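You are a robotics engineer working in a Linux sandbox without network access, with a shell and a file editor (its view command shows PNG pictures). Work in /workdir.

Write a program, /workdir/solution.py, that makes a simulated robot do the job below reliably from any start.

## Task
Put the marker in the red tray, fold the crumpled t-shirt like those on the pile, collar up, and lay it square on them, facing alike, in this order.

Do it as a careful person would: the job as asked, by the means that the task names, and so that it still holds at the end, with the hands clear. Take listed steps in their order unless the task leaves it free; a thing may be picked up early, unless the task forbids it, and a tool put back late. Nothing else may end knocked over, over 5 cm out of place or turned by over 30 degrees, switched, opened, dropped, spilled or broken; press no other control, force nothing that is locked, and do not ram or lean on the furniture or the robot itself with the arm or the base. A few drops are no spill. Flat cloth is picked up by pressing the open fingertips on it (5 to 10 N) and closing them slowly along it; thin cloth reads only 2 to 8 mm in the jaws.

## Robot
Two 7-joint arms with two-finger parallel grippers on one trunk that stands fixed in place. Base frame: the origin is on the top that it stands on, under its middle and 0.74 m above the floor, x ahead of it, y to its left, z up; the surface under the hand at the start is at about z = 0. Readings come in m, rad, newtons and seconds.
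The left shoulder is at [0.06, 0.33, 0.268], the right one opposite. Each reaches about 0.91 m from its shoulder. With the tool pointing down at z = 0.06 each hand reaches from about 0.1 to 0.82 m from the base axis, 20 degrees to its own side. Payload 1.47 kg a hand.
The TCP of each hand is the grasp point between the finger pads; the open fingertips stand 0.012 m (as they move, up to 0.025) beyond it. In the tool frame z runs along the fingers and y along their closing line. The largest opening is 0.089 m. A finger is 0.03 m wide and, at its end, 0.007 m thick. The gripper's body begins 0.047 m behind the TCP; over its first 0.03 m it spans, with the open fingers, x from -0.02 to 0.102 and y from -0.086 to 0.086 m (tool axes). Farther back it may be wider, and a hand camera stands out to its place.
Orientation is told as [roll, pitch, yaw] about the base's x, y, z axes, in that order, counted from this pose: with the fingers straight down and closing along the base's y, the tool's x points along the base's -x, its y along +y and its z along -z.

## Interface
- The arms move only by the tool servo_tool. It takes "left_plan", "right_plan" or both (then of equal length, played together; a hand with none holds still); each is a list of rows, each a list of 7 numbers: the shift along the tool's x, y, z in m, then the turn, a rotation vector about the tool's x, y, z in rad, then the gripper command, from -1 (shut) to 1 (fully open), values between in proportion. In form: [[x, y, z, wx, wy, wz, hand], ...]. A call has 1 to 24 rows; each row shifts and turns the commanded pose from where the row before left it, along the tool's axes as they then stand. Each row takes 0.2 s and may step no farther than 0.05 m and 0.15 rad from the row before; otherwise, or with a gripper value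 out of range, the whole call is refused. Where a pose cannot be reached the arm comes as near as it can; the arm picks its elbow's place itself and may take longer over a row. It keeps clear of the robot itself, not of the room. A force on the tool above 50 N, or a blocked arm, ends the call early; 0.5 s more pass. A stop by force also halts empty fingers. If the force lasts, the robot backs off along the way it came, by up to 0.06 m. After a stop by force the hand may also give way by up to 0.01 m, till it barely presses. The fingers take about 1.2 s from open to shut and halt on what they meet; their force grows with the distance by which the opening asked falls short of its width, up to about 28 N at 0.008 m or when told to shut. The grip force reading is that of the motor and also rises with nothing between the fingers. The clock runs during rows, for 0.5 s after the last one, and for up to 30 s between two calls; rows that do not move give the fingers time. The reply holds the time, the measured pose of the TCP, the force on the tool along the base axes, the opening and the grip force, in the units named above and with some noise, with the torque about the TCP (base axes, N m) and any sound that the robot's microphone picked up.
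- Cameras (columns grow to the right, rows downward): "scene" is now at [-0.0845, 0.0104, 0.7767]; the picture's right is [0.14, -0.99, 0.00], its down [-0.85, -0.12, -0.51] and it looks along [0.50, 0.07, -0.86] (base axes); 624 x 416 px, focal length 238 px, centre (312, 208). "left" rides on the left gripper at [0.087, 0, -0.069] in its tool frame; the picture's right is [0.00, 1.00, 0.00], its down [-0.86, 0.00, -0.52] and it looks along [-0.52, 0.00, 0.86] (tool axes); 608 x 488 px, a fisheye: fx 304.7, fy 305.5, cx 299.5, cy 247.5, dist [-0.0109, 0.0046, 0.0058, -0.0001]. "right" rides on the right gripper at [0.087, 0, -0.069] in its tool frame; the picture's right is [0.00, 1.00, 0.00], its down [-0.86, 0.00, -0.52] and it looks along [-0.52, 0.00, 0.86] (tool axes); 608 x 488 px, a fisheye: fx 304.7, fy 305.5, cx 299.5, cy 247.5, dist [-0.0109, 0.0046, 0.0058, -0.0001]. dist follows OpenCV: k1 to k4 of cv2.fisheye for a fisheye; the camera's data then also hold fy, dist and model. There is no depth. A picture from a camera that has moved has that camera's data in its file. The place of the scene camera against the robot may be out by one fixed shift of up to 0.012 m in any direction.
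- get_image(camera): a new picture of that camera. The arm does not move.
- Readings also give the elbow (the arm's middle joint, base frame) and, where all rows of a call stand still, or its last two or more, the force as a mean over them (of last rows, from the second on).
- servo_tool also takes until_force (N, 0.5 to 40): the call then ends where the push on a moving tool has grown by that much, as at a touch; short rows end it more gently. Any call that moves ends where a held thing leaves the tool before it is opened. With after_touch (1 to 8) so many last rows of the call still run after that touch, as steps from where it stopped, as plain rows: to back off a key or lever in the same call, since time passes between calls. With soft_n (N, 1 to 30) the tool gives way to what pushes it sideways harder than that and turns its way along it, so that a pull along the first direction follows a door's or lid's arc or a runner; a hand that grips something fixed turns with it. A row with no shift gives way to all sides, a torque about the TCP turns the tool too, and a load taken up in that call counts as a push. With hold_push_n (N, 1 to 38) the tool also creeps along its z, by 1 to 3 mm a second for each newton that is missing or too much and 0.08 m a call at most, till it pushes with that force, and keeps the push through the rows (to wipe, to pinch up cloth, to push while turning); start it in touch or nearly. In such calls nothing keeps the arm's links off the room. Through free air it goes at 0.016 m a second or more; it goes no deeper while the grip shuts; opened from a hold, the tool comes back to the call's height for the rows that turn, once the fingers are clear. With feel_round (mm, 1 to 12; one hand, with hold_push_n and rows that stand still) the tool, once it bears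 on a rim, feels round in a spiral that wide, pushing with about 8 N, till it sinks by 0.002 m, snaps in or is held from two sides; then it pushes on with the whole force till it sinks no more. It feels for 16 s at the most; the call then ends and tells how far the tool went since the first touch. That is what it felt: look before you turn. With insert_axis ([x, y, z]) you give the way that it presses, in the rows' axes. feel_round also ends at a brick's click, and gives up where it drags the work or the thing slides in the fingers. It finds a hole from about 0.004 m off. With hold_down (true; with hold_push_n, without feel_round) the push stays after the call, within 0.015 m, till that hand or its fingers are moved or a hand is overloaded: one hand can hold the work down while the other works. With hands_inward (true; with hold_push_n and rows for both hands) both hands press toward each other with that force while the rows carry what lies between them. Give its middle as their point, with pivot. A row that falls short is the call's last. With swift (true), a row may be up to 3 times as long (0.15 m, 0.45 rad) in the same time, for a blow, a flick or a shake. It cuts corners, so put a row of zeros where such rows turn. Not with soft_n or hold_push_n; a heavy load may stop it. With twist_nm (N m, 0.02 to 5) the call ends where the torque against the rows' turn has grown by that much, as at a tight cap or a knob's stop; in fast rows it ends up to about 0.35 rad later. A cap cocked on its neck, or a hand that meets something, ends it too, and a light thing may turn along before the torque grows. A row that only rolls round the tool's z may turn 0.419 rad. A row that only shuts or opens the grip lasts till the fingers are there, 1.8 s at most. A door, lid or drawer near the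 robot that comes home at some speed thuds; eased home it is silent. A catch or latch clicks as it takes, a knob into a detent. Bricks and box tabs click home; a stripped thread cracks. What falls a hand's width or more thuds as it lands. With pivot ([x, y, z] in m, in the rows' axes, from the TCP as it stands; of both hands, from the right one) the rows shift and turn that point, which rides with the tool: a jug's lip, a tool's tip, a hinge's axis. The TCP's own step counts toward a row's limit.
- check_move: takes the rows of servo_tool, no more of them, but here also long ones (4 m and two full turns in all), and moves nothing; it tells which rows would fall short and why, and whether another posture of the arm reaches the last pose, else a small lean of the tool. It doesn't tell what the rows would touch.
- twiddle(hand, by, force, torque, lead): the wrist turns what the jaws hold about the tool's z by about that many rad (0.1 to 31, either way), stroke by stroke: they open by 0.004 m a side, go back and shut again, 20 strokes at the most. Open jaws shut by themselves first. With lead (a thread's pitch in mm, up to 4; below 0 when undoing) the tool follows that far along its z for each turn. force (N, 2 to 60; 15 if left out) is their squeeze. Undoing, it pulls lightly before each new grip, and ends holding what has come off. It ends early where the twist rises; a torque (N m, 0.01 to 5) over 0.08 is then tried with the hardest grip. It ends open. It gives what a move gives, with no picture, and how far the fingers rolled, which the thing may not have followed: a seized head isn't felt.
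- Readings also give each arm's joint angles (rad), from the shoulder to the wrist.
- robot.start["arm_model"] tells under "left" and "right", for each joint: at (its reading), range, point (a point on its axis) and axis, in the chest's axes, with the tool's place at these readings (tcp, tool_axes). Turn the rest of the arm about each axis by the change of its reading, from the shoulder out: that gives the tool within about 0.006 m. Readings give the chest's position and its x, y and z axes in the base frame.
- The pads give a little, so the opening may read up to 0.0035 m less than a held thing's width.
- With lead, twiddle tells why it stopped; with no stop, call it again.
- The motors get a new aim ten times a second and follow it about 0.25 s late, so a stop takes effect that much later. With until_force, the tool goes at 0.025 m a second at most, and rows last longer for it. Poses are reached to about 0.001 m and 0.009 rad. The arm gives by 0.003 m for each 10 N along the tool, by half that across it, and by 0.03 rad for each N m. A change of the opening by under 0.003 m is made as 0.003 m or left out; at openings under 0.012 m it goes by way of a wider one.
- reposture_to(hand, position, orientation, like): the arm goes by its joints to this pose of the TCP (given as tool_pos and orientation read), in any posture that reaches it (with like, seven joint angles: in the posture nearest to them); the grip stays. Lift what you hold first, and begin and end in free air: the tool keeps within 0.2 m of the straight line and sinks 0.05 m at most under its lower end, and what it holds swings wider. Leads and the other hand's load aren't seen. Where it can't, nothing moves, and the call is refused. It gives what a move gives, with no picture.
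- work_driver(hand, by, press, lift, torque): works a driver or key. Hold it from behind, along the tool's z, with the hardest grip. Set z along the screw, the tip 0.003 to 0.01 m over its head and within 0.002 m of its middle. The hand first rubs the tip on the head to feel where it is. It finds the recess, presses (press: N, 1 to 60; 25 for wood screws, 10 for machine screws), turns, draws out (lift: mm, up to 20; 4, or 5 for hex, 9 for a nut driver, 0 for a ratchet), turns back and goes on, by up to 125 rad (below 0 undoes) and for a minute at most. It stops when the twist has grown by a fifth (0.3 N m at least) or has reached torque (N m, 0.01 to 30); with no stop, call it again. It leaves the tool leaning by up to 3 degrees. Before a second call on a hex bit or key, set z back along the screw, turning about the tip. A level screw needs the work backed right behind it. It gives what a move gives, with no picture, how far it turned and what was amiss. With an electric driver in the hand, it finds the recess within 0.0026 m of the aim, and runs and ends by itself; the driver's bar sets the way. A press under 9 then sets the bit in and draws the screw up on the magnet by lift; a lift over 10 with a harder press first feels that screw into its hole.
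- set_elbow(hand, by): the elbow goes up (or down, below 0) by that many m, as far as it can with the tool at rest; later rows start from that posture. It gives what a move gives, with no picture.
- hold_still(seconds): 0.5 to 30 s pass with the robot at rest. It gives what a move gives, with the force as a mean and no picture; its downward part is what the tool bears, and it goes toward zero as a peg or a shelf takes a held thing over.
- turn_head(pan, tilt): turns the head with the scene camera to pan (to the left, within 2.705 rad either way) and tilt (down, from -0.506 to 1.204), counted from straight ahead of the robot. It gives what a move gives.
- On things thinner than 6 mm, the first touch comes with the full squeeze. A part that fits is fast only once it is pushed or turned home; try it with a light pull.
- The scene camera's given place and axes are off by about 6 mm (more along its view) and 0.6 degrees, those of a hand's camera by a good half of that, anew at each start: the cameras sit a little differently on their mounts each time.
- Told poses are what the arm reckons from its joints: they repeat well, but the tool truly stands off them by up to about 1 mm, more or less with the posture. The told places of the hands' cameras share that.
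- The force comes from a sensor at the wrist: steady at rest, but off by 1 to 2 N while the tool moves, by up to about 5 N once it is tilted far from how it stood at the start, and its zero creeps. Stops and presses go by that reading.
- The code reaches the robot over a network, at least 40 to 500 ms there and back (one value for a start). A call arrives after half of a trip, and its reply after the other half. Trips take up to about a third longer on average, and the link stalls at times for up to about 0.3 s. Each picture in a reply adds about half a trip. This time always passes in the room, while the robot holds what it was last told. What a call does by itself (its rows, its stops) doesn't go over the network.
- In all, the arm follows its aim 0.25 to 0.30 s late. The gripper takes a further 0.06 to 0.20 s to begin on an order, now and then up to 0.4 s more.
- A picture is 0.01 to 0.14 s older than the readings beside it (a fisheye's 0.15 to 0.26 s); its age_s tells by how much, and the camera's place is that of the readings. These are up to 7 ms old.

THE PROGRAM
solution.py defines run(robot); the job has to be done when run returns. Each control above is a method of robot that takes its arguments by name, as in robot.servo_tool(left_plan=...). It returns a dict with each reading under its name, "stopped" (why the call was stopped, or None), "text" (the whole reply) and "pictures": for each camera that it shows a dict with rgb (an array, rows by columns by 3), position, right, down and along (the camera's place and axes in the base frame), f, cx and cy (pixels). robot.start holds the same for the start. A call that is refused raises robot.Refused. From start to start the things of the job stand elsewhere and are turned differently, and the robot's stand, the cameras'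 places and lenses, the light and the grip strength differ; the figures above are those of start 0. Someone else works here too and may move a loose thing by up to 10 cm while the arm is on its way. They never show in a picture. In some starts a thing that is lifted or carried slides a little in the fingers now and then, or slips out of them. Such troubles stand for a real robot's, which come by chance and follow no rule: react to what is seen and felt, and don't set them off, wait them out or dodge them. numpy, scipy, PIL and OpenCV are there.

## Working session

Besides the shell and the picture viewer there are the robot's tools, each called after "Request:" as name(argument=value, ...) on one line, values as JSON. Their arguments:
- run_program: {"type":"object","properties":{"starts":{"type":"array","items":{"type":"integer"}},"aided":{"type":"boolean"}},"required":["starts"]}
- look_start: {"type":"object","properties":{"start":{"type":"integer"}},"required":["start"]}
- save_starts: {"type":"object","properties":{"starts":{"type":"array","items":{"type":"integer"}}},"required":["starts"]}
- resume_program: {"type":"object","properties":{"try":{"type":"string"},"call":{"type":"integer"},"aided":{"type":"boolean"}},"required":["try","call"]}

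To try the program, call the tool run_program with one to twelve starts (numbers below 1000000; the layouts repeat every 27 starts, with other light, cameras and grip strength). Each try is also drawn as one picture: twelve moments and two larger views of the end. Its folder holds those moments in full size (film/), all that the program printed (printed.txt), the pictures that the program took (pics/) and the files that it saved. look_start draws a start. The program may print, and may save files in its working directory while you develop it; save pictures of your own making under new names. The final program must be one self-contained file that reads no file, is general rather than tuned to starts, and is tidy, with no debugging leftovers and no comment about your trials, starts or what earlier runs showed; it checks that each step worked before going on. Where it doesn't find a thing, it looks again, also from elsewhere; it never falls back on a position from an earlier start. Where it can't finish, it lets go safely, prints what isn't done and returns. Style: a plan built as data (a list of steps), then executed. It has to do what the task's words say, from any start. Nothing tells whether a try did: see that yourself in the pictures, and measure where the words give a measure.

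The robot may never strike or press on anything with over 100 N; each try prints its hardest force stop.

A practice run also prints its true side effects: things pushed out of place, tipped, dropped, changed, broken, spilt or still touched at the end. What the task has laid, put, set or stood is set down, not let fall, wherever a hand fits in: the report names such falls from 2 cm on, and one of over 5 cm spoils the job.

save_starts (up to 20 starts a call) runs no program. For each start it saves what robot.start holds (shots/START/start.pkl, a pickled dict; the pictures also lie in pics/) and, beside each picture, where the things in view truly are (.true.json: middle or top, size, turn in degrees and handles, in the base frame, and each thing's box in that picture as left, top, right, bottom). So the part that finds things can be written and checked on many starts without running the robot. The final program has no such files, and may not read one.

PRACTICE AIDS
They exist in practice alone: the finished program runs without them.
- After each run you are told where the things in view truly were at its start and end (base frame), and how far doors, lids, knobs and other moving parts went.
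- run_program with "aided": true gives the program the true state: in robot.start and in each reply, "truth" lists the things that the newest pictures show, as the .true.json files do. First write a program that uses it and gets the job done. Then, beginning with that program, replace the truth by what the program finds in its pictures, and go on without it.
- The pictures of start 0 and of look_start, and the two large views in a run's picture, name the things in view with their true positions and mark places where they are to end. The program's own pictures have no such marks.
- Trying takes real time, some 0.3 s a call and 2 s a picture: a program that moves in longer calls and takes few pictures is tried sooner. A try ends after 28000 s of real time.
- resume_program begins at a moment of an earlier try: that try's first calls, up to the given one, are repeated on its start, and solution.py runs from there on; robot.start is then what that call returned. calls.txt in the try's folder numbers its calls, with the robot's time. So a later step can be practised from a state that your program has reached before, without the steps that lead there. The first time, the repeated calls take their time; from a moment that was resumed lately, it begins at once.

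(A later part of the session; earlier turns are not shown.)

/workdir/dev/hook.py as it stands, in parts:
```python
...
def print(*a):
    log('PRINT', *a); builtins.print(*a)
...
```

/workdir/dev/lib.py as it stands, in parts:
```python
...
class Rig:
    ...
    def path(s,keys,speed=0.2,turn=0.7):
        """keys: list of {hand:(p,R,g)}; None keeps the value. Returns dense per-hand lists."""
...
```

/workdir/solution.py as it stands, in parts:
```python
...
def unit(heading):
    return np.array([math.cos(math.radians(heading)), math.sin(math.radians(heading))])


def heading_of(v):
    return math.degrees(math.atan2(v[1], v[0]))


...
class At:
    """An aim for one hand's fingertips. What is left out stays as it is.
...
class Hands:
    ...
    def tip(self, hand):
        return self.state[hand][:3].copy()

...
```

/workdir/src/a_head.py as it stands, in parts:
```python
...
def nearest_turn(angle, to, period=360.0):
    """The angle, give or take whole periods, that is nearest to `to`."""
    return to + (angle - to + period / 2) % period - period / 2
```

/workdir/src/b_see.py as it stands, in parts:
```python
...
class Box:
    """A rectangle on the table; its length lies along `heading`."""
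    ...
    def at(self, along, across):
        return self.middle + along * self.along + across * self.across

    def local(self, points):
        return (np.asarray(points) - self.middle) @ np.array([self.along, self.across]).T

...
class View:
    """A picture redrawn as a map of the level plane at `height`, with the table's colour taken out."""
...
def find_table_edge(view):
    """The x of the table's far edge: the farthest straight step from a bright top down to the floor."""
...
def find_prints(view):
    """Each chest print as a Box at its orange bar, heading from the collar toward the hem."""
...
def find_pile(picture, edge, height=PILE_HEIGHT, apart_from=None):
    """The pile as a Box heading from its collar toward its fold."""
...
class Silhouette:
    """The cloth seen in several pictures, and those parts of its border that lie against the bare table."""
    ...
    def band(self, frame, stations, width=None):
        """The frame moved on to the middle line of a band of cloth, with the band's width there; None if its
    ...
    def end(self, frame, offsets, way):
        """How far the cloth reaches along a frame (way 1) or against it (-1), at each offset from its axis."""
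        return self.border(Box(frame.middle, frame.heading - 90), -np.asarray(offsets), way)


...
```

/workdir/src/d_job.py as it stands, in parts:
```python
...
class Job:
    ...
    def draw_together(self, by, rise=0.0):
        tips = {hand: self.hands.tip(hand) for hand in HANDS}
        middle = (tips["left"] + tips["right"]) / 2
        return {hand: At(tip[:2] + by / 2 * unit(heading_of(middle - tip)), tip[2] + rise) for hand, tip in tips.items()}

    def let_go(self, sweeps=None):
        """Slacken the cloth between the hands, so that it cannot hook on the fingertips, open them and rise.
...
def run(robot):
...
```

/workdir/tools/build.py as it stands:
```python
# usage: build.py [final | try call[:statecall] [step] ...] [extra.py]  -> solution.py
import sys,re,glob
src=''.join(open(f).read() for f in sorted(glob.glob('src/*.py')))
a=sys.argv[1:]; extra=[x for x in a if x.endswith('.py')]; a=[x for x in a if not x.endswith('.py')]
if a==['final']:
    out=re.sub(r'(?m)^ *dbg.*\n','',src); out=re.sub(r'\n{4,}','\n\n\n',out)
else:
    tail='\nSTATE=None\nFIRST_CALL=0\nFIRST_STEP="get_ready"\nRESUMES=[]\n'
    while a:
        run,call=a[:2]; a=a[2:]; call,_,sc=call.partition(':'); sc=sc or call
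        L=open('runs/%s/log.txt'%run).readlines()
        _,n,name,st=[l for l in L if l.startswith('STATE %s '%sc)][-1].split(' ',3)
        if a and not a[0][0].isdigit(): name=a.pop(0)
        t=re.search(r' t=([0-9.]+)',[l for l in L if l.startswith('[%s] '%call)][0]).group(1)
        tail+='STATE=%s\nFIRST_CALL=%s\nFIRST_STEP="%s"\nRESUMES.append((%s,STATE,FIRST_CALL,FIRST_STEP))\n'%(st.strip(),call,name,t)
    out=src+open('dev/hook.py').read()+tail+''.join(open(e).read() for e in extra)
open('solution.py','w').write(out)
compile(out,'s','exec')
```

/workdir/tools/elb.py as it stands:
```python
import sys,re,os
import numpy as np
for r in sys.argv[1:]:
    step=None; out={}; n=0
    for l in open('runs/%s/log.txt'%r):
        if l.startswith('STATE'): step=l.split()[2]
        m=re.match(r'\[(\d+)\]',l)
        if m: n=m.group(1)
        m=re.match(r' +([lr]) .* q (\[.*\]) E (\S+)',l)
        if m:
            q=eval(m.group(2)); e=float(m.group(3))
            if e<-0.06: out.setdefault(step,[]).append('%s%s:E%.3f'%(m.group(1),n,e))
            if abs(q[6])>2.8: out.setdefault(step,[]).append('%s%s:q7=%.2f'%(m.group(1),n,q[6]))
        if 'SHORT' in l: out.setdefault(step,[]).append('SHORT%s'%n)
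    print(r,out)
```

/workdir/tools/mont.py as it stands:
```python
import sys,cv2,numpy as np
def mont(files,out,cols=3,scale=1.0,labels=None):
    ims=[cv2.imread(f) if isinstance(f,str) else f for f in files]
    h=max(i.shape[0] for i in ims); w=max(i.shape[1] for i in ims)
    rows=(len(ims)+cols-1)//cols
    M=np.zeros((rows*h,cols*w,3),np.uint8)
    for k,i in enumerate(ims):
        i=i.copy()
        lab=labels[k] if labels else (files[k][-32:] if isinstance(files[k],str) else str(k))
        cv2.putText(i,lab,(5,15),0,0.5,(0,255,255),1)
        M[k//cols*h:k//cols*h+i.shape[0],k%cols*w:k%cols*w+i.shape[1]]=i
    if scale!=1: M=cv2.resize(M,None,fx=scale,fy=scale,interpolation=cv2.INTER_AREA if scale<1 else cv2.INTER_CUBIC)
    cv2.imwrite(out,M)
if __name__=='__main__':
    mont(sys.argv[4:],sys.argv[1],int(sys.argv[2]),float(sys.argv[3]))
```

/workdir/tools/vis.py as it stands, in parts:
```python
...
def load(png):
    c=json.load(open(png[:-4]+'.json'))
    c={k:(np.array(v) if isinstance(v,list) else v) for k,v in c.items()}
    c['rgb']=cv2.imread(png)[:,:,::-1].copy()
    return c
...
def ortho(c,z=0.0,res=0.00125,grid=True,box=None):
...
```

```bash
cd /workdir; python3 - <<'E'
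import re
s=open('src/d_job.py').read()
old="        return {hand: At(tip[:2] + by / 2 * unit(heading_of(middle - tip)), tip[2] + rise) for hand, tip in tips.items()}\n"
new="        return {hand: At(tip[:2] + by / 2 * unit(heading_of(middle - tip)), tip[2] + rise)\n                for hand, tip in tips.items()}\n"
assert old in s
open('src/d_job.py','w').write(s.replace(old,new))
E
python3 tools/build.py final; awk 'length>120' solution.py | wc -l
python3 - <<'E'
import ast,re,collections
s=open('/workdir/solution.py').read()
t=ast.parse(s)
names=set()
for n in ast.walk(t):
    if isinstance(n,(ast.FunctionDef,ast.ClassDef)): names.add(n.name)
    if isinstance(n,ast.Name) and isinstance(n.ctx,ast.Store): names.add(n.id)
    if isinstance(n,ast.Attribute) and isinstance(n.ctx,ast.Store): names.add(n.attr)
for n in sorted(names):
    if len(re.findall(r'\b%s\b'%n,s))<2: print('once',n)
# unused locals
for f in ast.walk(t):
    if isinstance(f,ast.FunctionDef):
        st={n.id for n in ast.walk(f) if isinstance(n,ast.Name) and isinstance(n.ctx,ast.Store)}|{a.arg for a in f.args.args}
        ld={n.id for n in ast.walk(f) if isinstance(n,ast.Name) and isinstance(n.ctx,ast.Load)}
        u=st-ld-{'_','self','cls'}
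        if u: print(f.name,u)
E
cp solution.py dev/final_v1.py; cat tools/rep.sh
```

```text
0
once run
#!/bin/bash
for R in "$@"; do echo "== $R"; grep -E "PRINT (pack|print|The|laid|Could|missed|hem \[|strip|far side|Not|Done)" runs/$R/log.txt | sed -E "s/np.float64//g; s/([0-9]\.[0-9]{4})[0-9]+/\1/g; s/\{.*//" | cut -c7-170
awk '/^STATE/{s=$3} /^ +[lr] /{match($0,/ w [0-9.]+/); w=substr($0,RSTART+3,RLENGTH-3); if(w<0.013 && w!=last[$1]){ if(s!=ps){printf "\n%s:",s; ps=s}; printf " %s%.1f",$1,w*1000}; last[$1]=w} END{print ""}' runs/$R/log.txt | tr '\n' ';'; echo; python3 tools/elb.py $R; done
python3 tools/fin.py "$@"
```

Request:
run_program(starts=[405,419])

```text
start 405: the program ran to its end; ended at 275 s after 126 calls; force stops 0; side effects: none; picture: runs/049_start405/film.png
truly, at the start (base frame, m): marker middle [0.509, 0.446, 0.01], turned 91.0 degrees; red tray top [0.375, -0.202, 0.004], turned 98.0 degrees; blue work t-shirt middle [0.352, 0.154, 0.02], its own corners (two of the hem, then the upper outer ends) [[0.428, -0.099, 0.01], [0.367, 0.095, 0.001], [0.333, 0.195, 0.02], [0.362, -0.111, 0.006]], the middle of its top edge [0.324, 0.108, 0.002], 25% lying open; red tray middle [0.375, -0.202, 0.013], turned 98.0 degrees; folded blue t-shirt middle [0.277, 0.589, 0.029], turned 91.0 degrees
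truly, at the end (base frame, m): marker middle [0.384, -0.212, 0.014], turned -172.0 degrees; red tray top [0.375, -0.202, 0.004], turned 98.0 degrees; blue work t-shirt middle [0.306, 0.578, 0.053], its own corners (two of the hem, then the upper outer ends) [[0.168, 0.529, 0.047], [0.166, 0.626, 0.049], [0.291, 0.649, 0.049], [0.245, 0.485, 0.048]], the middle of its top edge [0.138, 0.606, 0.041], 28% lying open; red tray middle [0.375, -0.202, 0.013], turned 98.0 degrees; folded blue t-shirt middle [0.283, 0.595, 0.029], turned 91.0 degrees; folded blue t-shirt middle [0.276, 0.592, 0.01], turned 89.0 degrees
Done: the marker is in the tray, and the shirt lies folded on the pile.

start 419: the program ran to its end; ended at 258 s after 126 calls; force stops 0; side effects: none; picture: runs/049_start419/film.png
truly, at the start (base frame, m): marker middle [0.521, 0.474, 0.01], turned 78.0 degrees; red tray top [0.343, -0.259, 0.004], turned 91.0 degrees; blue work t-shirt middle [0.352, 0.154, 0.02], its own corners (two of the hem, then the upper outer ends) [[0.428, -0.099, 0.01], [0.367, 0.095, 0.001], [0.333, 0.195, 0.02], [0.362, -0.111, 0.006]], the middle of its top edge [0.324, 0.108, 0.002], 25% lying open; folded blue t-shirt middle [0.276, 0.589, 0.029], turned 91.0 degrees; red tray middle [0.343, -0.259, 0.013], turned 91.0 degrees; folded blue t-shirt middle [0.271, 0.583, 0.01], turned 89.0 degrees
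truly, at the end (base frame, m): marker middle [0.341, -0.269, 0.014], turned 180.0 degrees; red tray top [0.343, -0.259, 0.004], turned 91.0 degrees; blue work t-shirt middle [0.291, 0.58, 0.052], its own corners (two of the hem, then the upper outer ends) [[0.164, 0.509, 0.045], [0.153, 0.634, 0.048], [0.243, 0.623, 0.044], [0.237, 0.514, 0.054]], the middle of its top edge [0.117, 0.575, 0.041], 27% lying open; red tray middle [0.343, -0.259, 0.013], turned 91.0 degrees; folded blue t-shirt middle [0.268, 0.587, 0.029], turned 93.0 degrees; folded blue t-shirt middle [0.268, 0.584, 0.01], turned 90.0 degrees
Done: the marker is in the tray, and the shirt lies folded on the pile.
```

```bash
cd /workdir; ls runs/049_start405 runs/049_start405/pics runs/049_start405/film; cat tools/fin.py; cat tools/vis.py | head -60; head -20 runs/049_start405/calls.txt
```

```text
runs/049_start405:
calls.txt
film
film.png
pics
printed.txt
solution.py

runs/049_start405/film:
00_0s.png
01_18s.png
02_35s.png
03_55s.png
04_78s.png
05_100s.png
06_120s.png
07_147s.png
08_179s.png
09_211s.png
10_244s.png
11_275s.png

runs/049_start405/pics:
000_left.json
000_left.png
000_right.json
000_right.png
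000_scene.json
000_scene.png
004_left.json
004_left.png
005_right.json
005_right.png
007_left.json
007_left.png
010_left.json
010_left.png
011_left.json
011_left.png
019_right.json
019_right.png
025_left.json
025_left.png
028_left.json
028_left.png
030_right.json
030_right.png
039_right.json
039_right.png
042_right.json
042_right.png
043_left.json
043_left.png
057_left.json
057_left.png
071_right.json
071_right.png
078_left.json
078_left.png
079_right.json
079_right.png
090_left.json
090_left.png
091_right.json
091_right.png
099_left.json
099_left.png
100_right.json
100_right.png
106_left.json
106_left.png
107_right.json
107_right.png
109_left.json
109_left.png
117_left.json
117_left.png
118_left.json
118_left.png
120_right.json
120_right.png
129_scene.json
129_scene.png
138_left.json
138_left.png
140_right.json
140_right.png
148_right.json
148_right.png
157_left.json
157_left.png
# final views of runs: fin.py run...
import sys,glob,re; sys.path.insert(0,'tools')
from vis import *
def br(i): return np.clip(255*(i/255.)**0.7,0,255).astype(np.uint8)
ims=[];lab=[]
for r in sys.argv[1:]:
    R='runs/'+r; t=open(R+'/log.txt').read()
    def after(step,cam,k=0):
        n=re.findall(r'STATE (\d+) '+step,t)
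        fs=sorted(x for x in glob.glob(R+'/c*_%s.png'%cam) if n and int(re.search(r'c(\d+)_',x).group(1))>int(n[0]))
        return fs[k] if fs else None
    for step,cam,z,box,k in (('lift_shoulders','right',0.006,[0.06,0.54,-0.2,0.4],0),('measure_packet','right',0.018,[0.12,0.6,-0.18,0.3],0),('check_stack','left',0.06,None,0)):
        f=after(step,cam,k)
        if f and box is None:
            p=load(f); c=re.findall(r'PRINT pile \[ *([\d.]+) +([\d.]+)',t[:t.index(f[-14:-4].lstrip('/'))])[-1]; c=[float(v) for v in c]; box=[c[0]-0.24,c[0]+0.24,c[1]-0.22,c[1]+0.22]
        im=br(ortho(load(f),z,res=0.0011,box=box)) if f else np.zeros((436,400,3),np.uint8)
        ims.append(im[:436])
    ims[-3:]=[np.hstack([cv2.copyMakeBorder(i,0,436-i.shape[0],0,4,cv2.BORDER_CONSTANT) for i in ims[-3:]])]; lab.append(r)
w=max(i.shape[1] for i in ims); ims=[cv2.copyMakeBorder(i,0,0,0,w-i.shape[1],cv2.BORDER_CONSTANT) for i in ims]
mont(ims,'v/m1.png',1,1,labels=lab)
import json,cv2,numpy as np,sys,os
sys.path.insert(0,os.path.dirname(__file__))
from mont import mont
def load(png):
    c=json.load(open(png[:-4]+'.json'))
    c={k:(np.array(v) if isinstance(v,list) else v) for k,v in c.items()}
    c['rgb']=cv2.imread(png)[:,:,::-1].copy()
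    return c
def project(c,P):
    d=np.asarray(P,float)-c['position']
    x,y,z=d@c['right'],d@c['down'],d@c['along']
    if c.get('model')=='fisheye':
        r=np.hypot(x,y)+1e-12; t=np.arctan2(r,z); k=c['dist']
        td=t*(1+k[0]*t**2+k[1]*t**4+k[2]*t**6+k[3]*t**8)
        return np.stack([c['cx']+c['f']*td*x/r,c['cy']+c['fy']*td*y/r],-1)
    z=np.maximum(z,1e-6)
    return np.stack([c['cx']+c['f']*x/z,c['cy']+c['f']*y/z],-1)
X0,X1,Y0,Y1=-0.1,0.7,-0.45,0.85
def ortho(c,z=0.0,res=0.00125,grid=True,box=None):
    x0,x1,y0,y1=box or (X0,X1,Y0,Y1)
    xs=np.arange(x1,x0,-res); ys=np.arange(y1,y0,-res)
    P=np.stack(list(np.meshgrid(xs,ys,indexing='ij'))+[np.full((len(xs),len(ys)),z)],-1)
    uv=project(c,P).astype(np.float32)
    im=cv2.remap(c['rgb'][:,:,::-1],uv[...,0],uv[...,1],cv2.INTER_CUBIC)
    im=np.ascontiguousarray(im)
    if grid:
        o=im.copy()
        for x in np.arange(np.ceil(x0*10)/10,x1,0.1):
            r=int(round((x1-x)/res)); cv2.line(o,(0,r),(im.shape[1],r),(0,255,0),1); cv2.putText(im,'%.1f'%x,(2,r-2),0,0.4,(0,255,255),1);cv2.putText(o,'%.1f'%x,(2,r-2),0,0.4,(0,255,255),1)
        for y in np.arange(np.ceil(y0*10)/10,y1,0.1):
            r=int(round((y1-y)/res)); cv2.line(o,(r,0),(r,im.shape[0]),(0,255,0),1); cv2.putText(im,'%.1f'%y,(r+2,im.shape[0]-4),0,0.4,(0,255,255),1);cv2.putText(o,'%.1f'%y,(r+2,im.shape[0]-4),0,0.4,(0,255,255),1)
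        im=cv2.addWeighted(im,0.75,o,0.25,0)
    return im
if __name__=='__main__':
    out,cols,z=sys.argv[1],int(sys.argv[2]),float(sys.argv[3])
    fs=sys.argv[4:]
    mont([ortho(load(f),z,res=0.00125*(1 if len(fs)<3 else 1.4 if cols<3 else 2.1)) for f in fs],out,cols,1,labels=[f[-32:] for f in fs])
1 2.9 s reposture_to
2 5.9 s reposture_to
3 6.1 s get_image
4 6.6 s get_image
5 7.7 s servo_tool
6 7.8 s get_image
7 11.6 s servo_tool
8 11.8 s get_image
9 12.1 s get_image
10 13.6 s servo_tool
11 15.8 s servo_tool
12 17.5 s servo_tool
13 18.6 s servo_tool
14 23.2 s servo_tool
15 23.4 s get_image
16 25.0 s servo_tool
17 27.1 s servo_tool
18 28.4 s servo_tool
19 30.6 s servo_tool
20 30.8 s get_image
```

View /workdir/runs/049_start405/film.png

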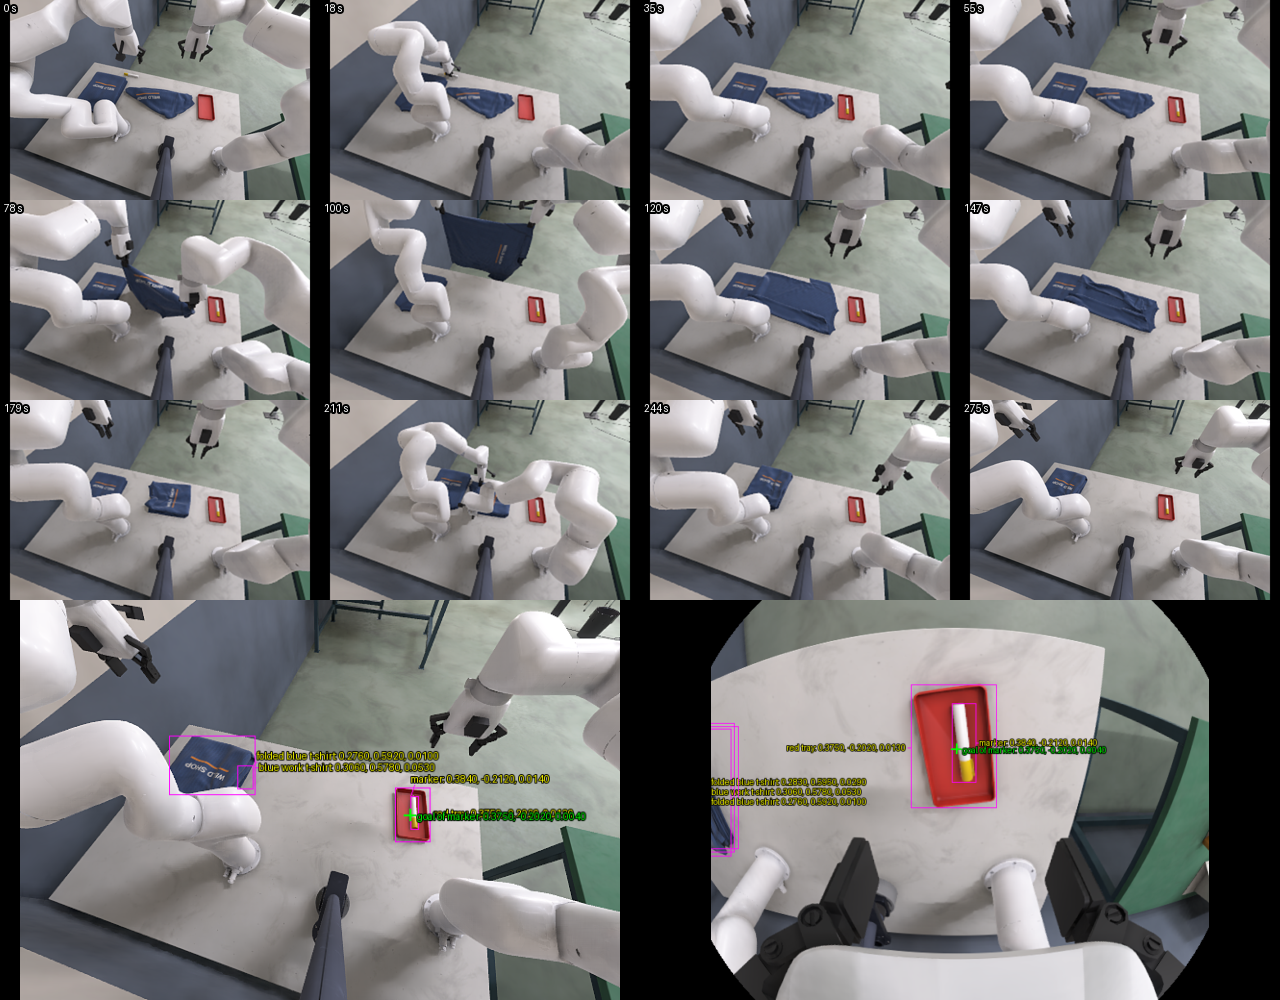

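```bash
cd /workdir; cat > tools/fin2.py <<'E'
# judge final-build runs from pics/: fin2.py run...   -> v/m1.png (bare pile, packet, stack, stack at end)
import sys,glob,re,importlib.util; sys.path.insert(0,'tools')
from vis import *
spec=importlib.util.spec_from_file_location('S','dev/final_v1.py'); S=importlib.util.module_from_spec(spec); spec.loader.exec_module(S)
def br(i): return np.clip(255*(i/255.)**0.65,0,255).astype(np.uint8)
rows=[];lab=[]
for r in sys.argv[1:]:
    R='runs/'+r+'/pics/'
    fs=sorted(glob.glob(R+'*.png')); num=lambda f:int(os.path.basename(f)[:3])
    sc=[num(f) for f in fs if 'scene' in f][-1]
    lefts=[f for f in fs if 'left' in f]
    edge=S.find_table_edge(S.View(load(lefts[1])))
    before=[f for f in lefts if num(f)<sc][-2]
    after=[f for f in lefts if num(f)>sc]
    packet=[f for f in fs if 'right' in f and num(f)<sc][-1]
    ims=[br(ortho(load(packet),0.018,res=0.0011,box=[0.12,0.6,-0.18,0.30]))]
    out=[]
    for f,h in ((before,0.04),(after[0],0.058),(after[-1],0.058)):
        p=load(f); b=S.find_pile(p,edge+0.15,h)
        if b is None and h==0.04:
            b0=S.find_pile(load(after[0]),edge+0.15,0.058); c=b0.middle if b0 else (0.39,0.36)
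        else: c=b.middle if b else (0.3,0.5)
        if f==before: c0=c
        if f==after[0]: c=c0
        out.append('%s %s'%(os.path.basename(f)[:3], 'none' if b is None else '(%.3f %.3f) %.1f deg %.3f x %.3f'%(*b.middle,b.heading,b.length,b.width)))
        ims.append(br(ortho(p,h-0.008,res=0.0011,box=[c[0]-0.24,c[0]+0.24,c[1]-0.2,c[1]+0.2])))
    print(r,'edge %.3f'%edge,*out,sep='\n   ')
    rows.append(np.hstack([cv2.copyMakeBorder(i[:436],0,436-i[:436].shape[0],0,4,cv2.BORDER_CONSTANT) for i in ims])); lab.append(r)
w=max(i.shape[1] for i in rows); rows=[cv2.copyMakeBorder(i,0,0,0,w-i.shape[1],cv2.BORDER_CONSTANT) for i in rows]
mont(rows,'v/m1.png',1,1,labels=lab)
E
python3 tools/fin2.py 049_start405 049_start419
```

```text
049_start405
   edge 0.570
   117 none
   138 (0.386 0.399) 0.0 deg 0.344 x 0.290
   157 (0.297 0.588) 0.0 deg 0.342 x 0.288
049_start419
   edge 0.566
   117 none
   138 (0.396 0.410) 1.2 deg 0.341 x 0.277
   157 (0.281 0.580) 2.2 deg 0.340 x 0.277
```

View /workdir/v/m1.png

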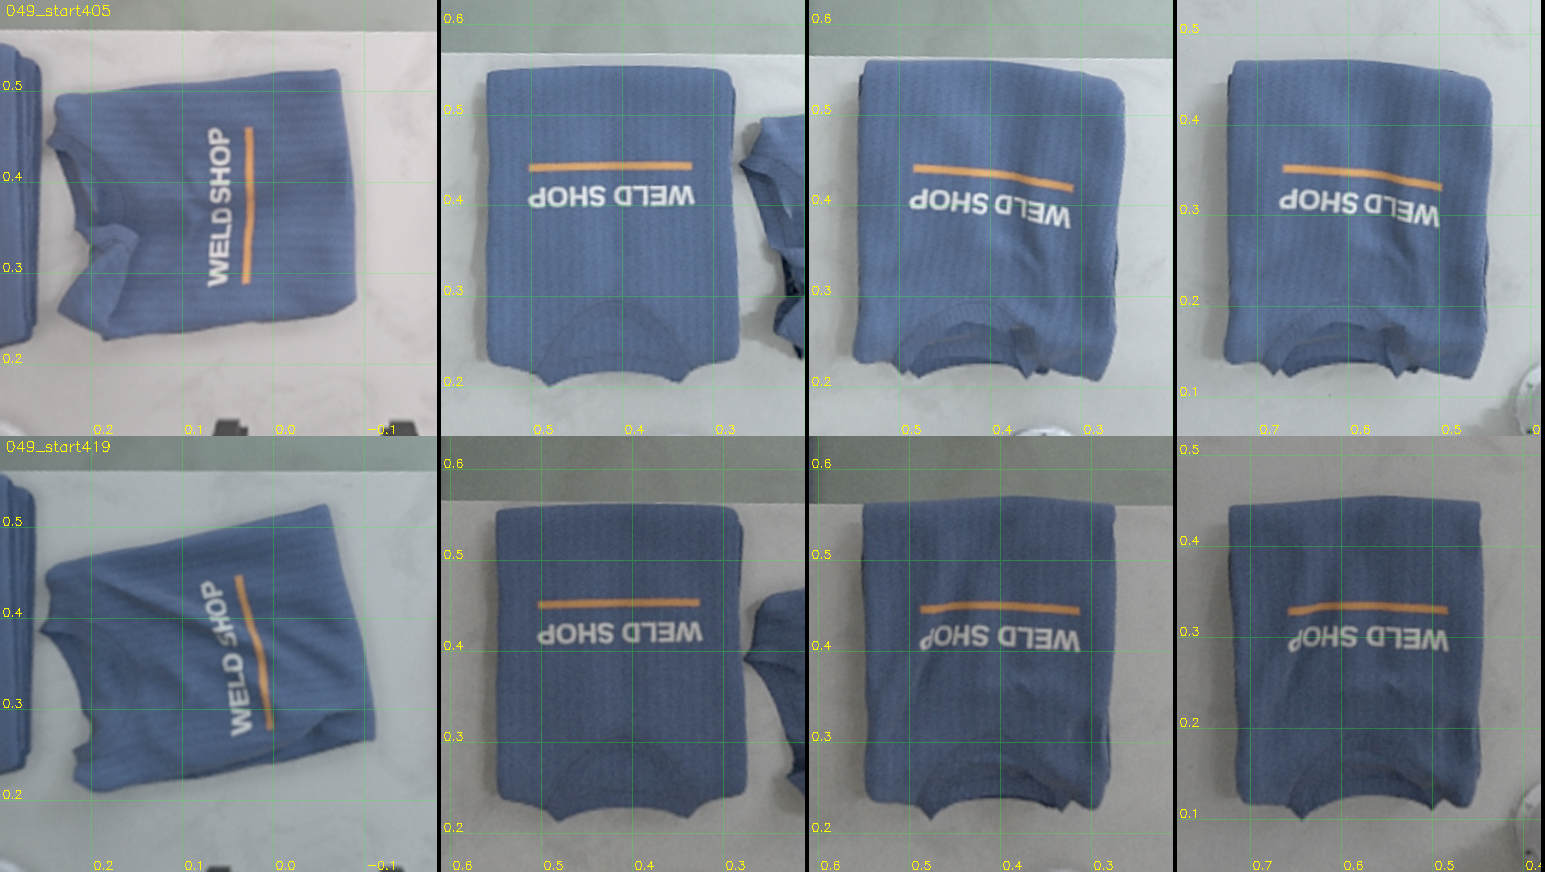

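```bash
cd /workdir; ls shots | head -40 | tr '\n' ' '; ls shots/0 shots/0/pics; python3 - <<'E'
import json,glob
f=sorted(glob.glob('/workdir/shots/0/pics/*scene*.true.json'))[0]
for t in json.load(open(f)): print(t) if not isinstance(t,str) else print(t, json.load(open(f))[t])
E
cat > /tmp/chk.py <<'E'
import sys; sys.path.insert(0,'tools')
from vis import *
import importlib.util
spec=importlib.util.spec_from_file_location('S','dev/final_v1.py'); S=importlib.util.module_from_spec(spec); spec.loader.exec_module(S)
for r in ('049_start405','049_start419'):
    p=load('runs/%s/pics/004_left.png'%r); e=S.find_table_edge(S.View(p)); b=S.find_pile(p,e); print(r,b.middle,b.heading,b.length,b.width)
E
python3 /tmp/chk.py
```

```text
0 1 10 11 12 13 14 15 16 17 18 19 2 20 21 22 23 24 25 26 27 28 29 3 4 5 6 7 8 9 shots/0:
pics
start.pkl

shots/0/pics:
000_left.json
000_left.png
000_left.true.json
000_right.json
000_right.png
000_right.true.json
000_scene.json
000_scene.png
000_scene.true.json
time_s 0.0
things [{'name': 'marker', 'centre': [0.509, 0.446, 0.01], 'size': [0.13, 0.021, 0.019], 'yaw': 91.0, 'tilt': 0, 'foot_top_z': [0.0, 0.019], 'box': [215, 165, 247, 172]}, {'name': 'red tray', 'top': [0.375, -0.202, 0.004], 'size': [0.104, 0.194], 'yaw': 98.0}, {'name': 'blue work t-shirt', 'centre': [0.352, 0.154, 0.02], 'corners': [[0.448, -0.089, 0.011], [0.357, 0.422, 0.023], [0.322, 0.405, 0.025], [0.303, -0.066, 0.007]], 'top_z': 0.055, 'own_corners': [[0.428, -0.099, 0.01], [0.367, 0.095, 0.001], [0.333, 0.195, 0.02], [0.362, -0.111, 0.006]], 'lies_open': 0.25, 'neck': [0.324, 0.108, 0.002], 'box': [222, 190, 368, 250]}, {'name': 'folded blue t-shirt', 'centre': [0.276, 0.589, 0.029], 'size': [0.286, 0.372, 0.02], 'yaw': 91.0, 'tilt': 0, 'foot_top_z': [0.02, 0.039], 'box':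 [143, 169, 221, 227]}, {'name': 'folded blue t-shirt', 'centre': [0.271, 0.583, 0.01], 'size': [0.286, 0.372, 0.02], 'yaw': 89.0, 'tilt': 0, 'foot_top_z': [0.0, 0.02], 'box': [209, 180, 225, 213]}, {'name': 'red tray', 'centre': [0.375, -0.202, 0.013], 'size': [0.11, 0.2, 0.025], 'yaw': 98.0, 'tilt': 0, 'foot_top_z': [0.0, 0.025], 'box': [372, 191, 412, 242]}]
049_start405 [0.28636099 0.59224852] -0.7639007568359375 0.3427648952222435 0.27888188084411064
049_start419 [0.284 0.582] 0.0 0.3400000000000003 0.27600000000000025
```

```bash
cd /workdir; cat > /tmp/ov.py <<'E'
import sys; sys.path.insert(0,'tools')
from vis import *
def br(i): return np.clip(255*(i/255.)**0.6,0,255).astype(np.uint8)
T={'049_start405':((0.283,0.595,91),(0.138,0.606),[(0.168,0.529),(0.166,0.626)]),'049_start419':((0.268,0.587,93),(0.117,0.575),[(0.164,0.509),(0.153,0.634)])}
ims=[]
for r,(p,neck,hem) in T.items():
    res=0.0006; box=[p[0]-0.22,p[0]+0.22,p[1]-0.2,p[1]+0.2]
    im=br(ortho(load('runs/%s/pics/157_left.png'%r),0.044,res=res,box=box))
    px=lambda q:(int((box[3]-q[1])/res),int((box[1]-q[0])/res))
    a=np.radians(p[2]-90); u=np.array([np.cos(a),np.sin(a)]); v=np.array([-u[1],u[0]])
    c=[np.array(p[:2])+s*0.186*u+t*0.143*v for s,t in ((1,1),(1,-1),(-1,-1),(-1,1))]
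    cv2.polylines(im,[np.array([px(q) for q in c])],True,(0,0,255),1)
    for q in [neck]+hem: cv2.circle(im,px(q),4,(0,255,255),1)
    ims.append(im)
mont(ims,'v/m1.png',2,1,labels=list(T))
E
python3 /tmp/ov.py; grep -h "PRINT packet" runs/04[5-8]*/log.txt | cut -c1-150
```

```text
PRINT packet [0.3372 0.136 ] -86.44263036245053 0.3416 0.2926
PRINT packet [0.3348 0.1001] -91.163408180017 0.34340000000000004 0.29412987012987013
PRINT packet [0.3204 0.0776] -87.22845650005485 0.34299999999999997 0.2410392156862745
PRINT packet [0.397  0.0519] -80.95566435857245 0.31489999999999996 0.271218487394958
PRINT packet [0.3914 0.0797] -80.48757199930411 0.36660000000000004 0.26684967320261443
PRINT packet [0.3899 0.0386] -79.83729689323762 0.30300000000000005 0.2746428571428572
PRINT packet [0.3845 0.0625] -79.08533296432378 0.34904999999999997 0.27237500000000003
PRINT packet [0.3261 0.0729] -82.7549271968354 0.35545000000000004 0.2728333333333333
```

View /workdir/v/m1.png

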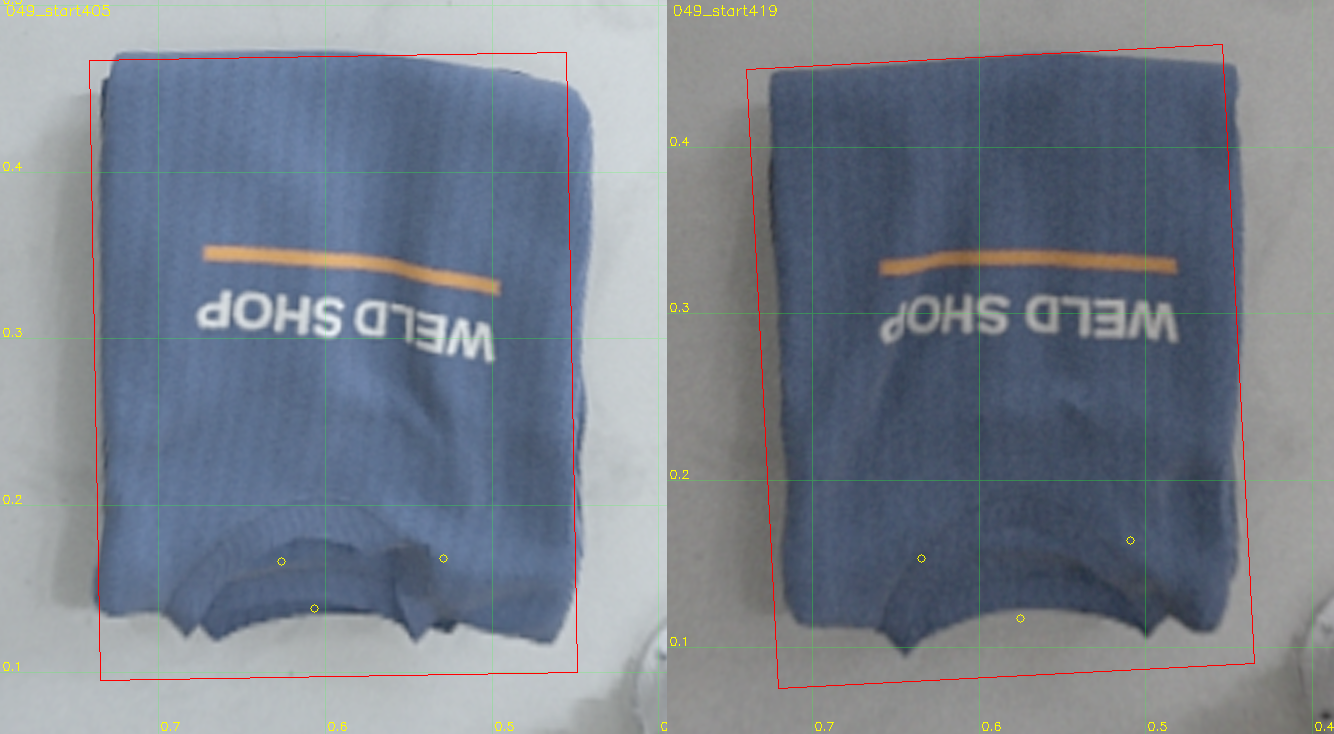

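```bash
cd /workdir; cat > /tmp/ov2.py <<'E'
import sys; sys.path.insert(0,'tools')
from vis import *
def br(i): return np.clip(255*(i/255.)**0.6,0,255).astype(np.uint8)
ims=[];lab=[]
for r in ('049_start405','049_start419'):
    R='runs/%s/pics/'%r
    ims.append(br(ortho(load(R+'091_right.png'),0.008,res=0.0009,box=[0.06,0.5,-0.22,0.25])));lab.append(r+' strip')
    im=br(cv2.imread(R+'100_right.png')); ims.append(cv2.resize(im,(522,489)));lab.append('aloft')
    ims.append(br(ortho(load(R+'106_left.png'),0.015,res=0.0009,box=[0.14,0.58,-0.12,0.35])));lab.append('packet')
ims=[cv2.resize(i,(522,489)) for i in ims]
mont(ims,'v/m1.png',3,1,labels=lab)
E
python3 /tmp/ov2.py; sed -n 66,84p runs/049_start405/calls.txt
```

```text
66 140.1 s servo_tool
67 141.8 s servo_tool
68 146.7 s servo_tool
69 146.9 s get_image
70 147.2 s get_image
71 151.7 s servo_tool
72 154.1 s servo_tool
73 156.5 s servo_tool
74 162.8 s servo_tool
75 167.2 s servo_tool
76 167.4 s get_image
77 167.7 s get_image
78 172.2 s servo_tool
79 173.8 s servo_tool
80 175.7 s servo_tool
81 178.7 s servo_tool
82 178.9 s get_image
83 179.2 s get_image
84 181.2 s servo_tool[ WARN:0@0.162] global loadsave.cpp:275 findDecoder imread_('runs/049_start419/pics/100_right.png'): can't open/read file: check file path/integrity
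Traceback (most recent call last):
  File "/tmp/ov2.py", line 8, in <module>
    im=br(cv2.imread(R+'100_right.png')); ims.append(cv2.resize(im,(522,489)));lab.append('aloft')
  File "/tmp/ov2.py", line 3, in br
    def br(i): return np.clip(255*(i/255.)**0.6,0,255).astype(np.uint8)
                                   ~^~~~~
TypeError: unsupported operand type(s) for /: 'NoneType' and 'float'
```

View /workdir/v/m1.png

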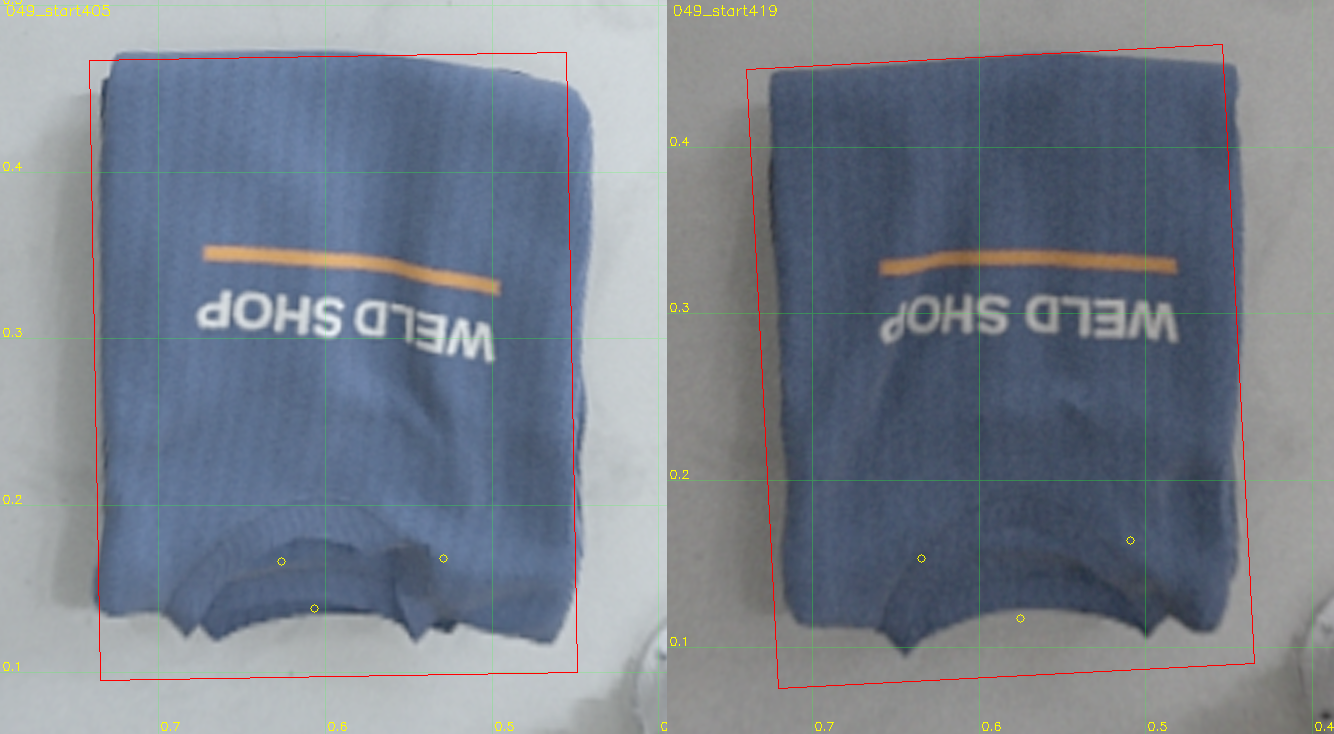

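```bash
cd /workdir; ls runs/049_start419/pics | grep png | tr '\n' ' '; cat > /tmp/ov2.py <<'E'
import sys,glob; sys.path.insert(0,'tools')
from vis import *
def br(i): return np.clip(255*(i/255.)**0.6,0,255).astype(np.uint8)
ims=[];lab=[]
for r in sys.argv[1:]:
    fs=sorted(glob.glob('runs/%s/pics/*.png'%r))
    pairs=[(a,b) for a,b in zip(fs,fs[1:]) if 'left' in a and 'right' in b and int(os.path.basename(b)[:3])==int(os.path.basename(a)[:3])+1 and int(os.path.basename(a)[:3])>60]
    print(r,[os.path.basename(a)[:3] for a,b in pairs])
    strip,aloft,pk=pairs[1:4]
    ims.append(br(ortho(load(strip[1]),0.008,res=0.0009,box=[0.06,0.5,-0.22,0.25])));lab.append(r+' strip')
    ims.append(br(cv2.imread(aloft[0])));lab.append('aloft')
    ims.append(br(ortho(load(pk[1]),0.015,res=0.0009,box=[0.14,0.58,-0.12,0.35])));lab.append('packet')
ims=[cv2.resize(i,(522,489)) for i in ims]
mont(ims,'v/m1.png',3,1,labels=lab)
E
python3 /tmp/ov2.py 049_start405 049_start419
```

```text
000_left.png 000_right.png 000_scene.png 004_left.png 005_right.png 007_left.png 010_left.png 011_left.png 019_right.png 025_left.png 028_left.png 030_right.png 032_right.png 033_left.png 048_left.png 062_right.png 069_left.png 070_right.png 081_left.png 082_right.png 090_left.png 091_right.png 097_left.png 098_right.png 100_left.png 109_left.png 117_left.png 118_left.png 119_right.png 129_scene.png 138_left.png 141_right.png 149_left.png 157_left.png 049_start405 ['078', '090', '099', '106']
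049_start419 ['069', '081', '090', '097', '118']
```

View /workdir/v/m1.png

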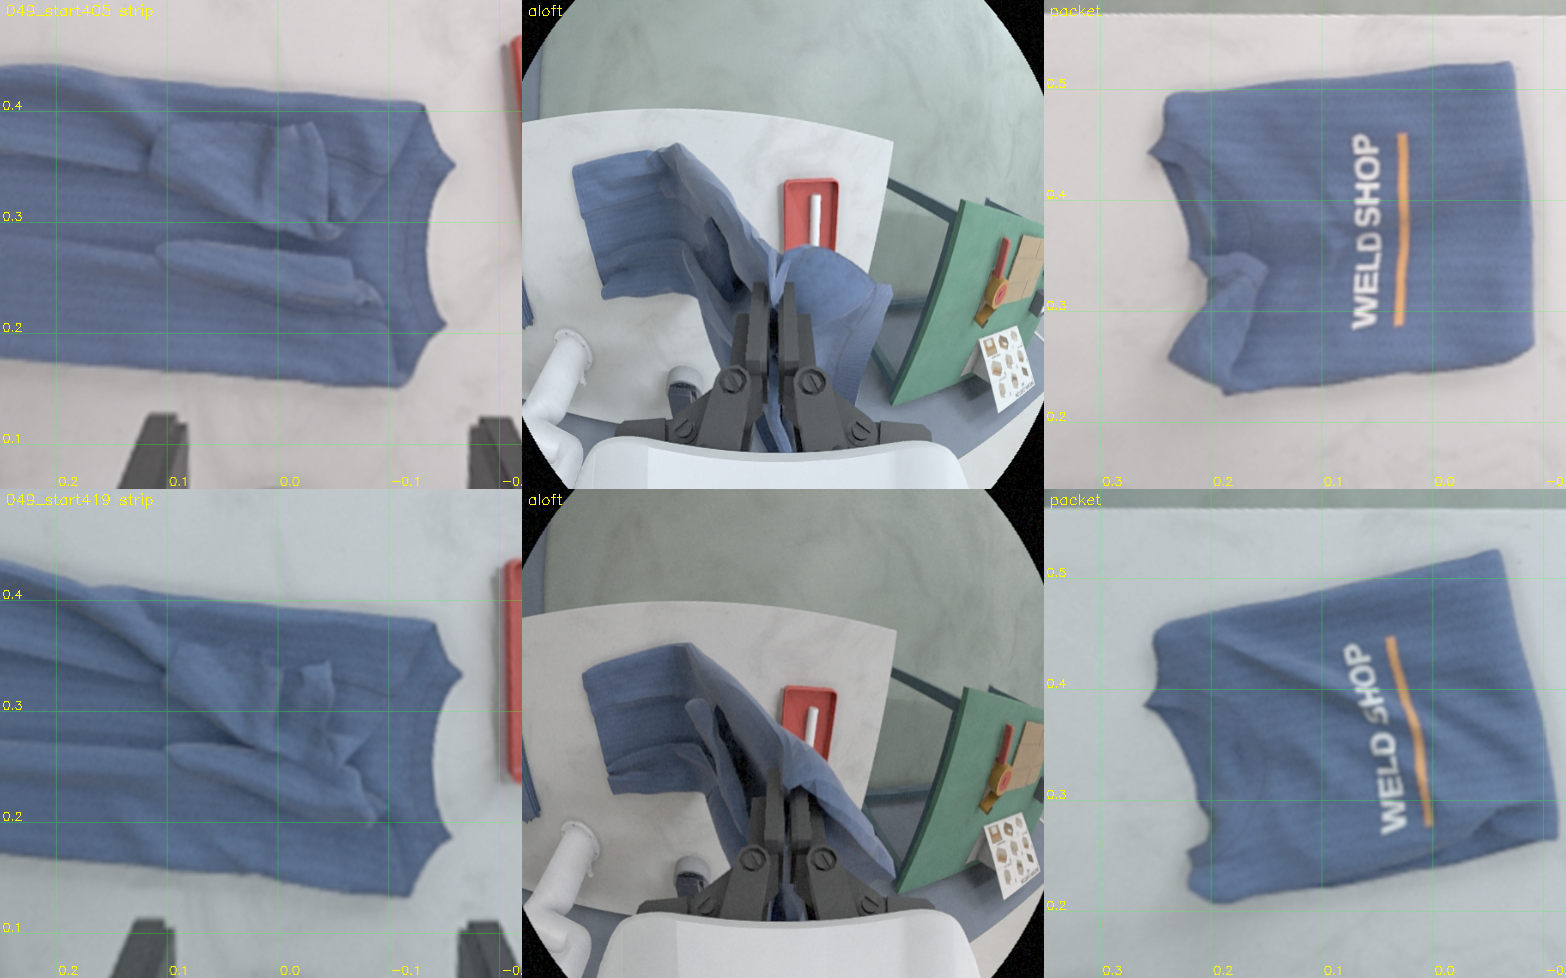

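```bash
cd /workdir; cat > /tmp/prof.py <<'E'
import sys,glob,re; sys.path.insert(0,'tools')
from vis import *
import importlib.util
spec=importlib.util.spec_from_file_location('S','dev/final_v1.py'); S=importlib.util.module_from_spec(spec); spec.loader.exec_module(S)
def br(i): return np.clip(255*(i/255.)**0.6,0,255).astype(np.uint8)
ims=[];lab=[]
for R in sorted(glob.glob('runs/04[0-9]_*')):
    fs=sorted(glob.glob(R+'/pics/*.png')); n=lambda f:int(os.path.basename(f)[:3])
    pairs=[(a,b) for a,b in zip(fs,fs[1:]) if 'left' in a and 'right' in b and n(b)==n(a)+1 and n(a)>0]
    last=None
    for a,b in pairs:
        pa,pb=load(a),load(b)
        if abs(pb['position'][2]-0.5)>0.06 or abs(pb['position'][1]+0.03)>0.05: continue
        ms=[m for m in S.find_prints(S.View(pb,0.018)) if m.middle[1]<0.15 and abs(S.nearest_turn(m.heading,-85)+85)<25]
        if not ms: continue
        m=ms[0]
        if last is not None and np.linalg.norm(last-m.middle)<0.0008: continue
        last=m.middle
        pile=S.Box((0.3,0.6),0,0.6,0.5)
        seen=S.Silhouette([pa,pb],0.62,pile,0.012)
        fr=seen.band(S.Box(m.at(-0.05,0),m.heading),np.arange(-0.10,0.15,0.01),0.275)
        if fr is None or fr.width>0.33: continue
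        off=np.arange(-0.11,0.111,0.005)
        c=seen.end(fr,off,-1)+fr.local(m.middle)[0]; f=np.nanmedian(seen.end(fr,off,1))-fr.local(m.middle)[0]
        h=[c[s*off>0.045] for s in (1,-1)]
        txt='%s %d p90 %.0f %.0f mean %.0f %.0f min %.0f %.0f L %.0f W %.0f'%(R[5:],n(a),*[1000*np.nanpercentile(x,90) for x in h],*[1000*np.nanmean(x) for x in h],*[1000*np.nanmin(x) for x in h],1000*(f+np.mean([np.nanpercentile(x,90) for x in h])),1000*fr.width)
        print(len(ims),txt)
        cc=m.at(-0.15,0)
        ims.append(br(ortho(pb,0.015,res=0.0011,grid=False,box=[cc[0]-0.17,cc[0]+0.17,cc[1]-0.06,cc[1]+0.12]))[:308,:163]);lab.append(str(len(ims)-1))
mont(ims,'v/m1.png',9,1,labels=lab)
E
python3 /tmp/prof.py 2>&1 | grep -v Warn
```

```text
0 040_start280 123 p90 192 197 mean 187 192 min 182 185 L 314 W 257
1 040_start283 111 p90 235 244 mean 226 235 min 211 225 L 352 W 267
2 041_start298 116 p90 225 184 mean 213 183 min 197 182 L 323 W 280
3 045_start298 127 p90 229 173 mean 219 172 min 209 168 L 323 W 281
4 046_start298 127 p90 217 222 mean 212 212 min 206 201 L 345 W 286
5 047_start302 122 p90 222 229 mean 211 219 min 192 209 L 343 W 242
6 047_start303 117 p90 185 197 mean 182 193 min 173 185 L 315 W 266
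7 047_start303 123 p90 243 239 mean 234 228 min 224 217 L 366 W 266
8 048_start305 111 p90 181 199 mean 178 192 min 175 183 L 303 W 273
9 048_start305 117 p90 227 238 mean 220 229 min 208 211 L 351 W 272
10 048_start307 124 p90 238 245 mean 229 235 min 206 224 L 355 W 271
11 049_start405 106 p90 233 209 mean 225 200 min 214 183 L 337 W 276
12 049_start419 97 p90 242 224 mean 233 216 min 222 198 L 347 W 265
```

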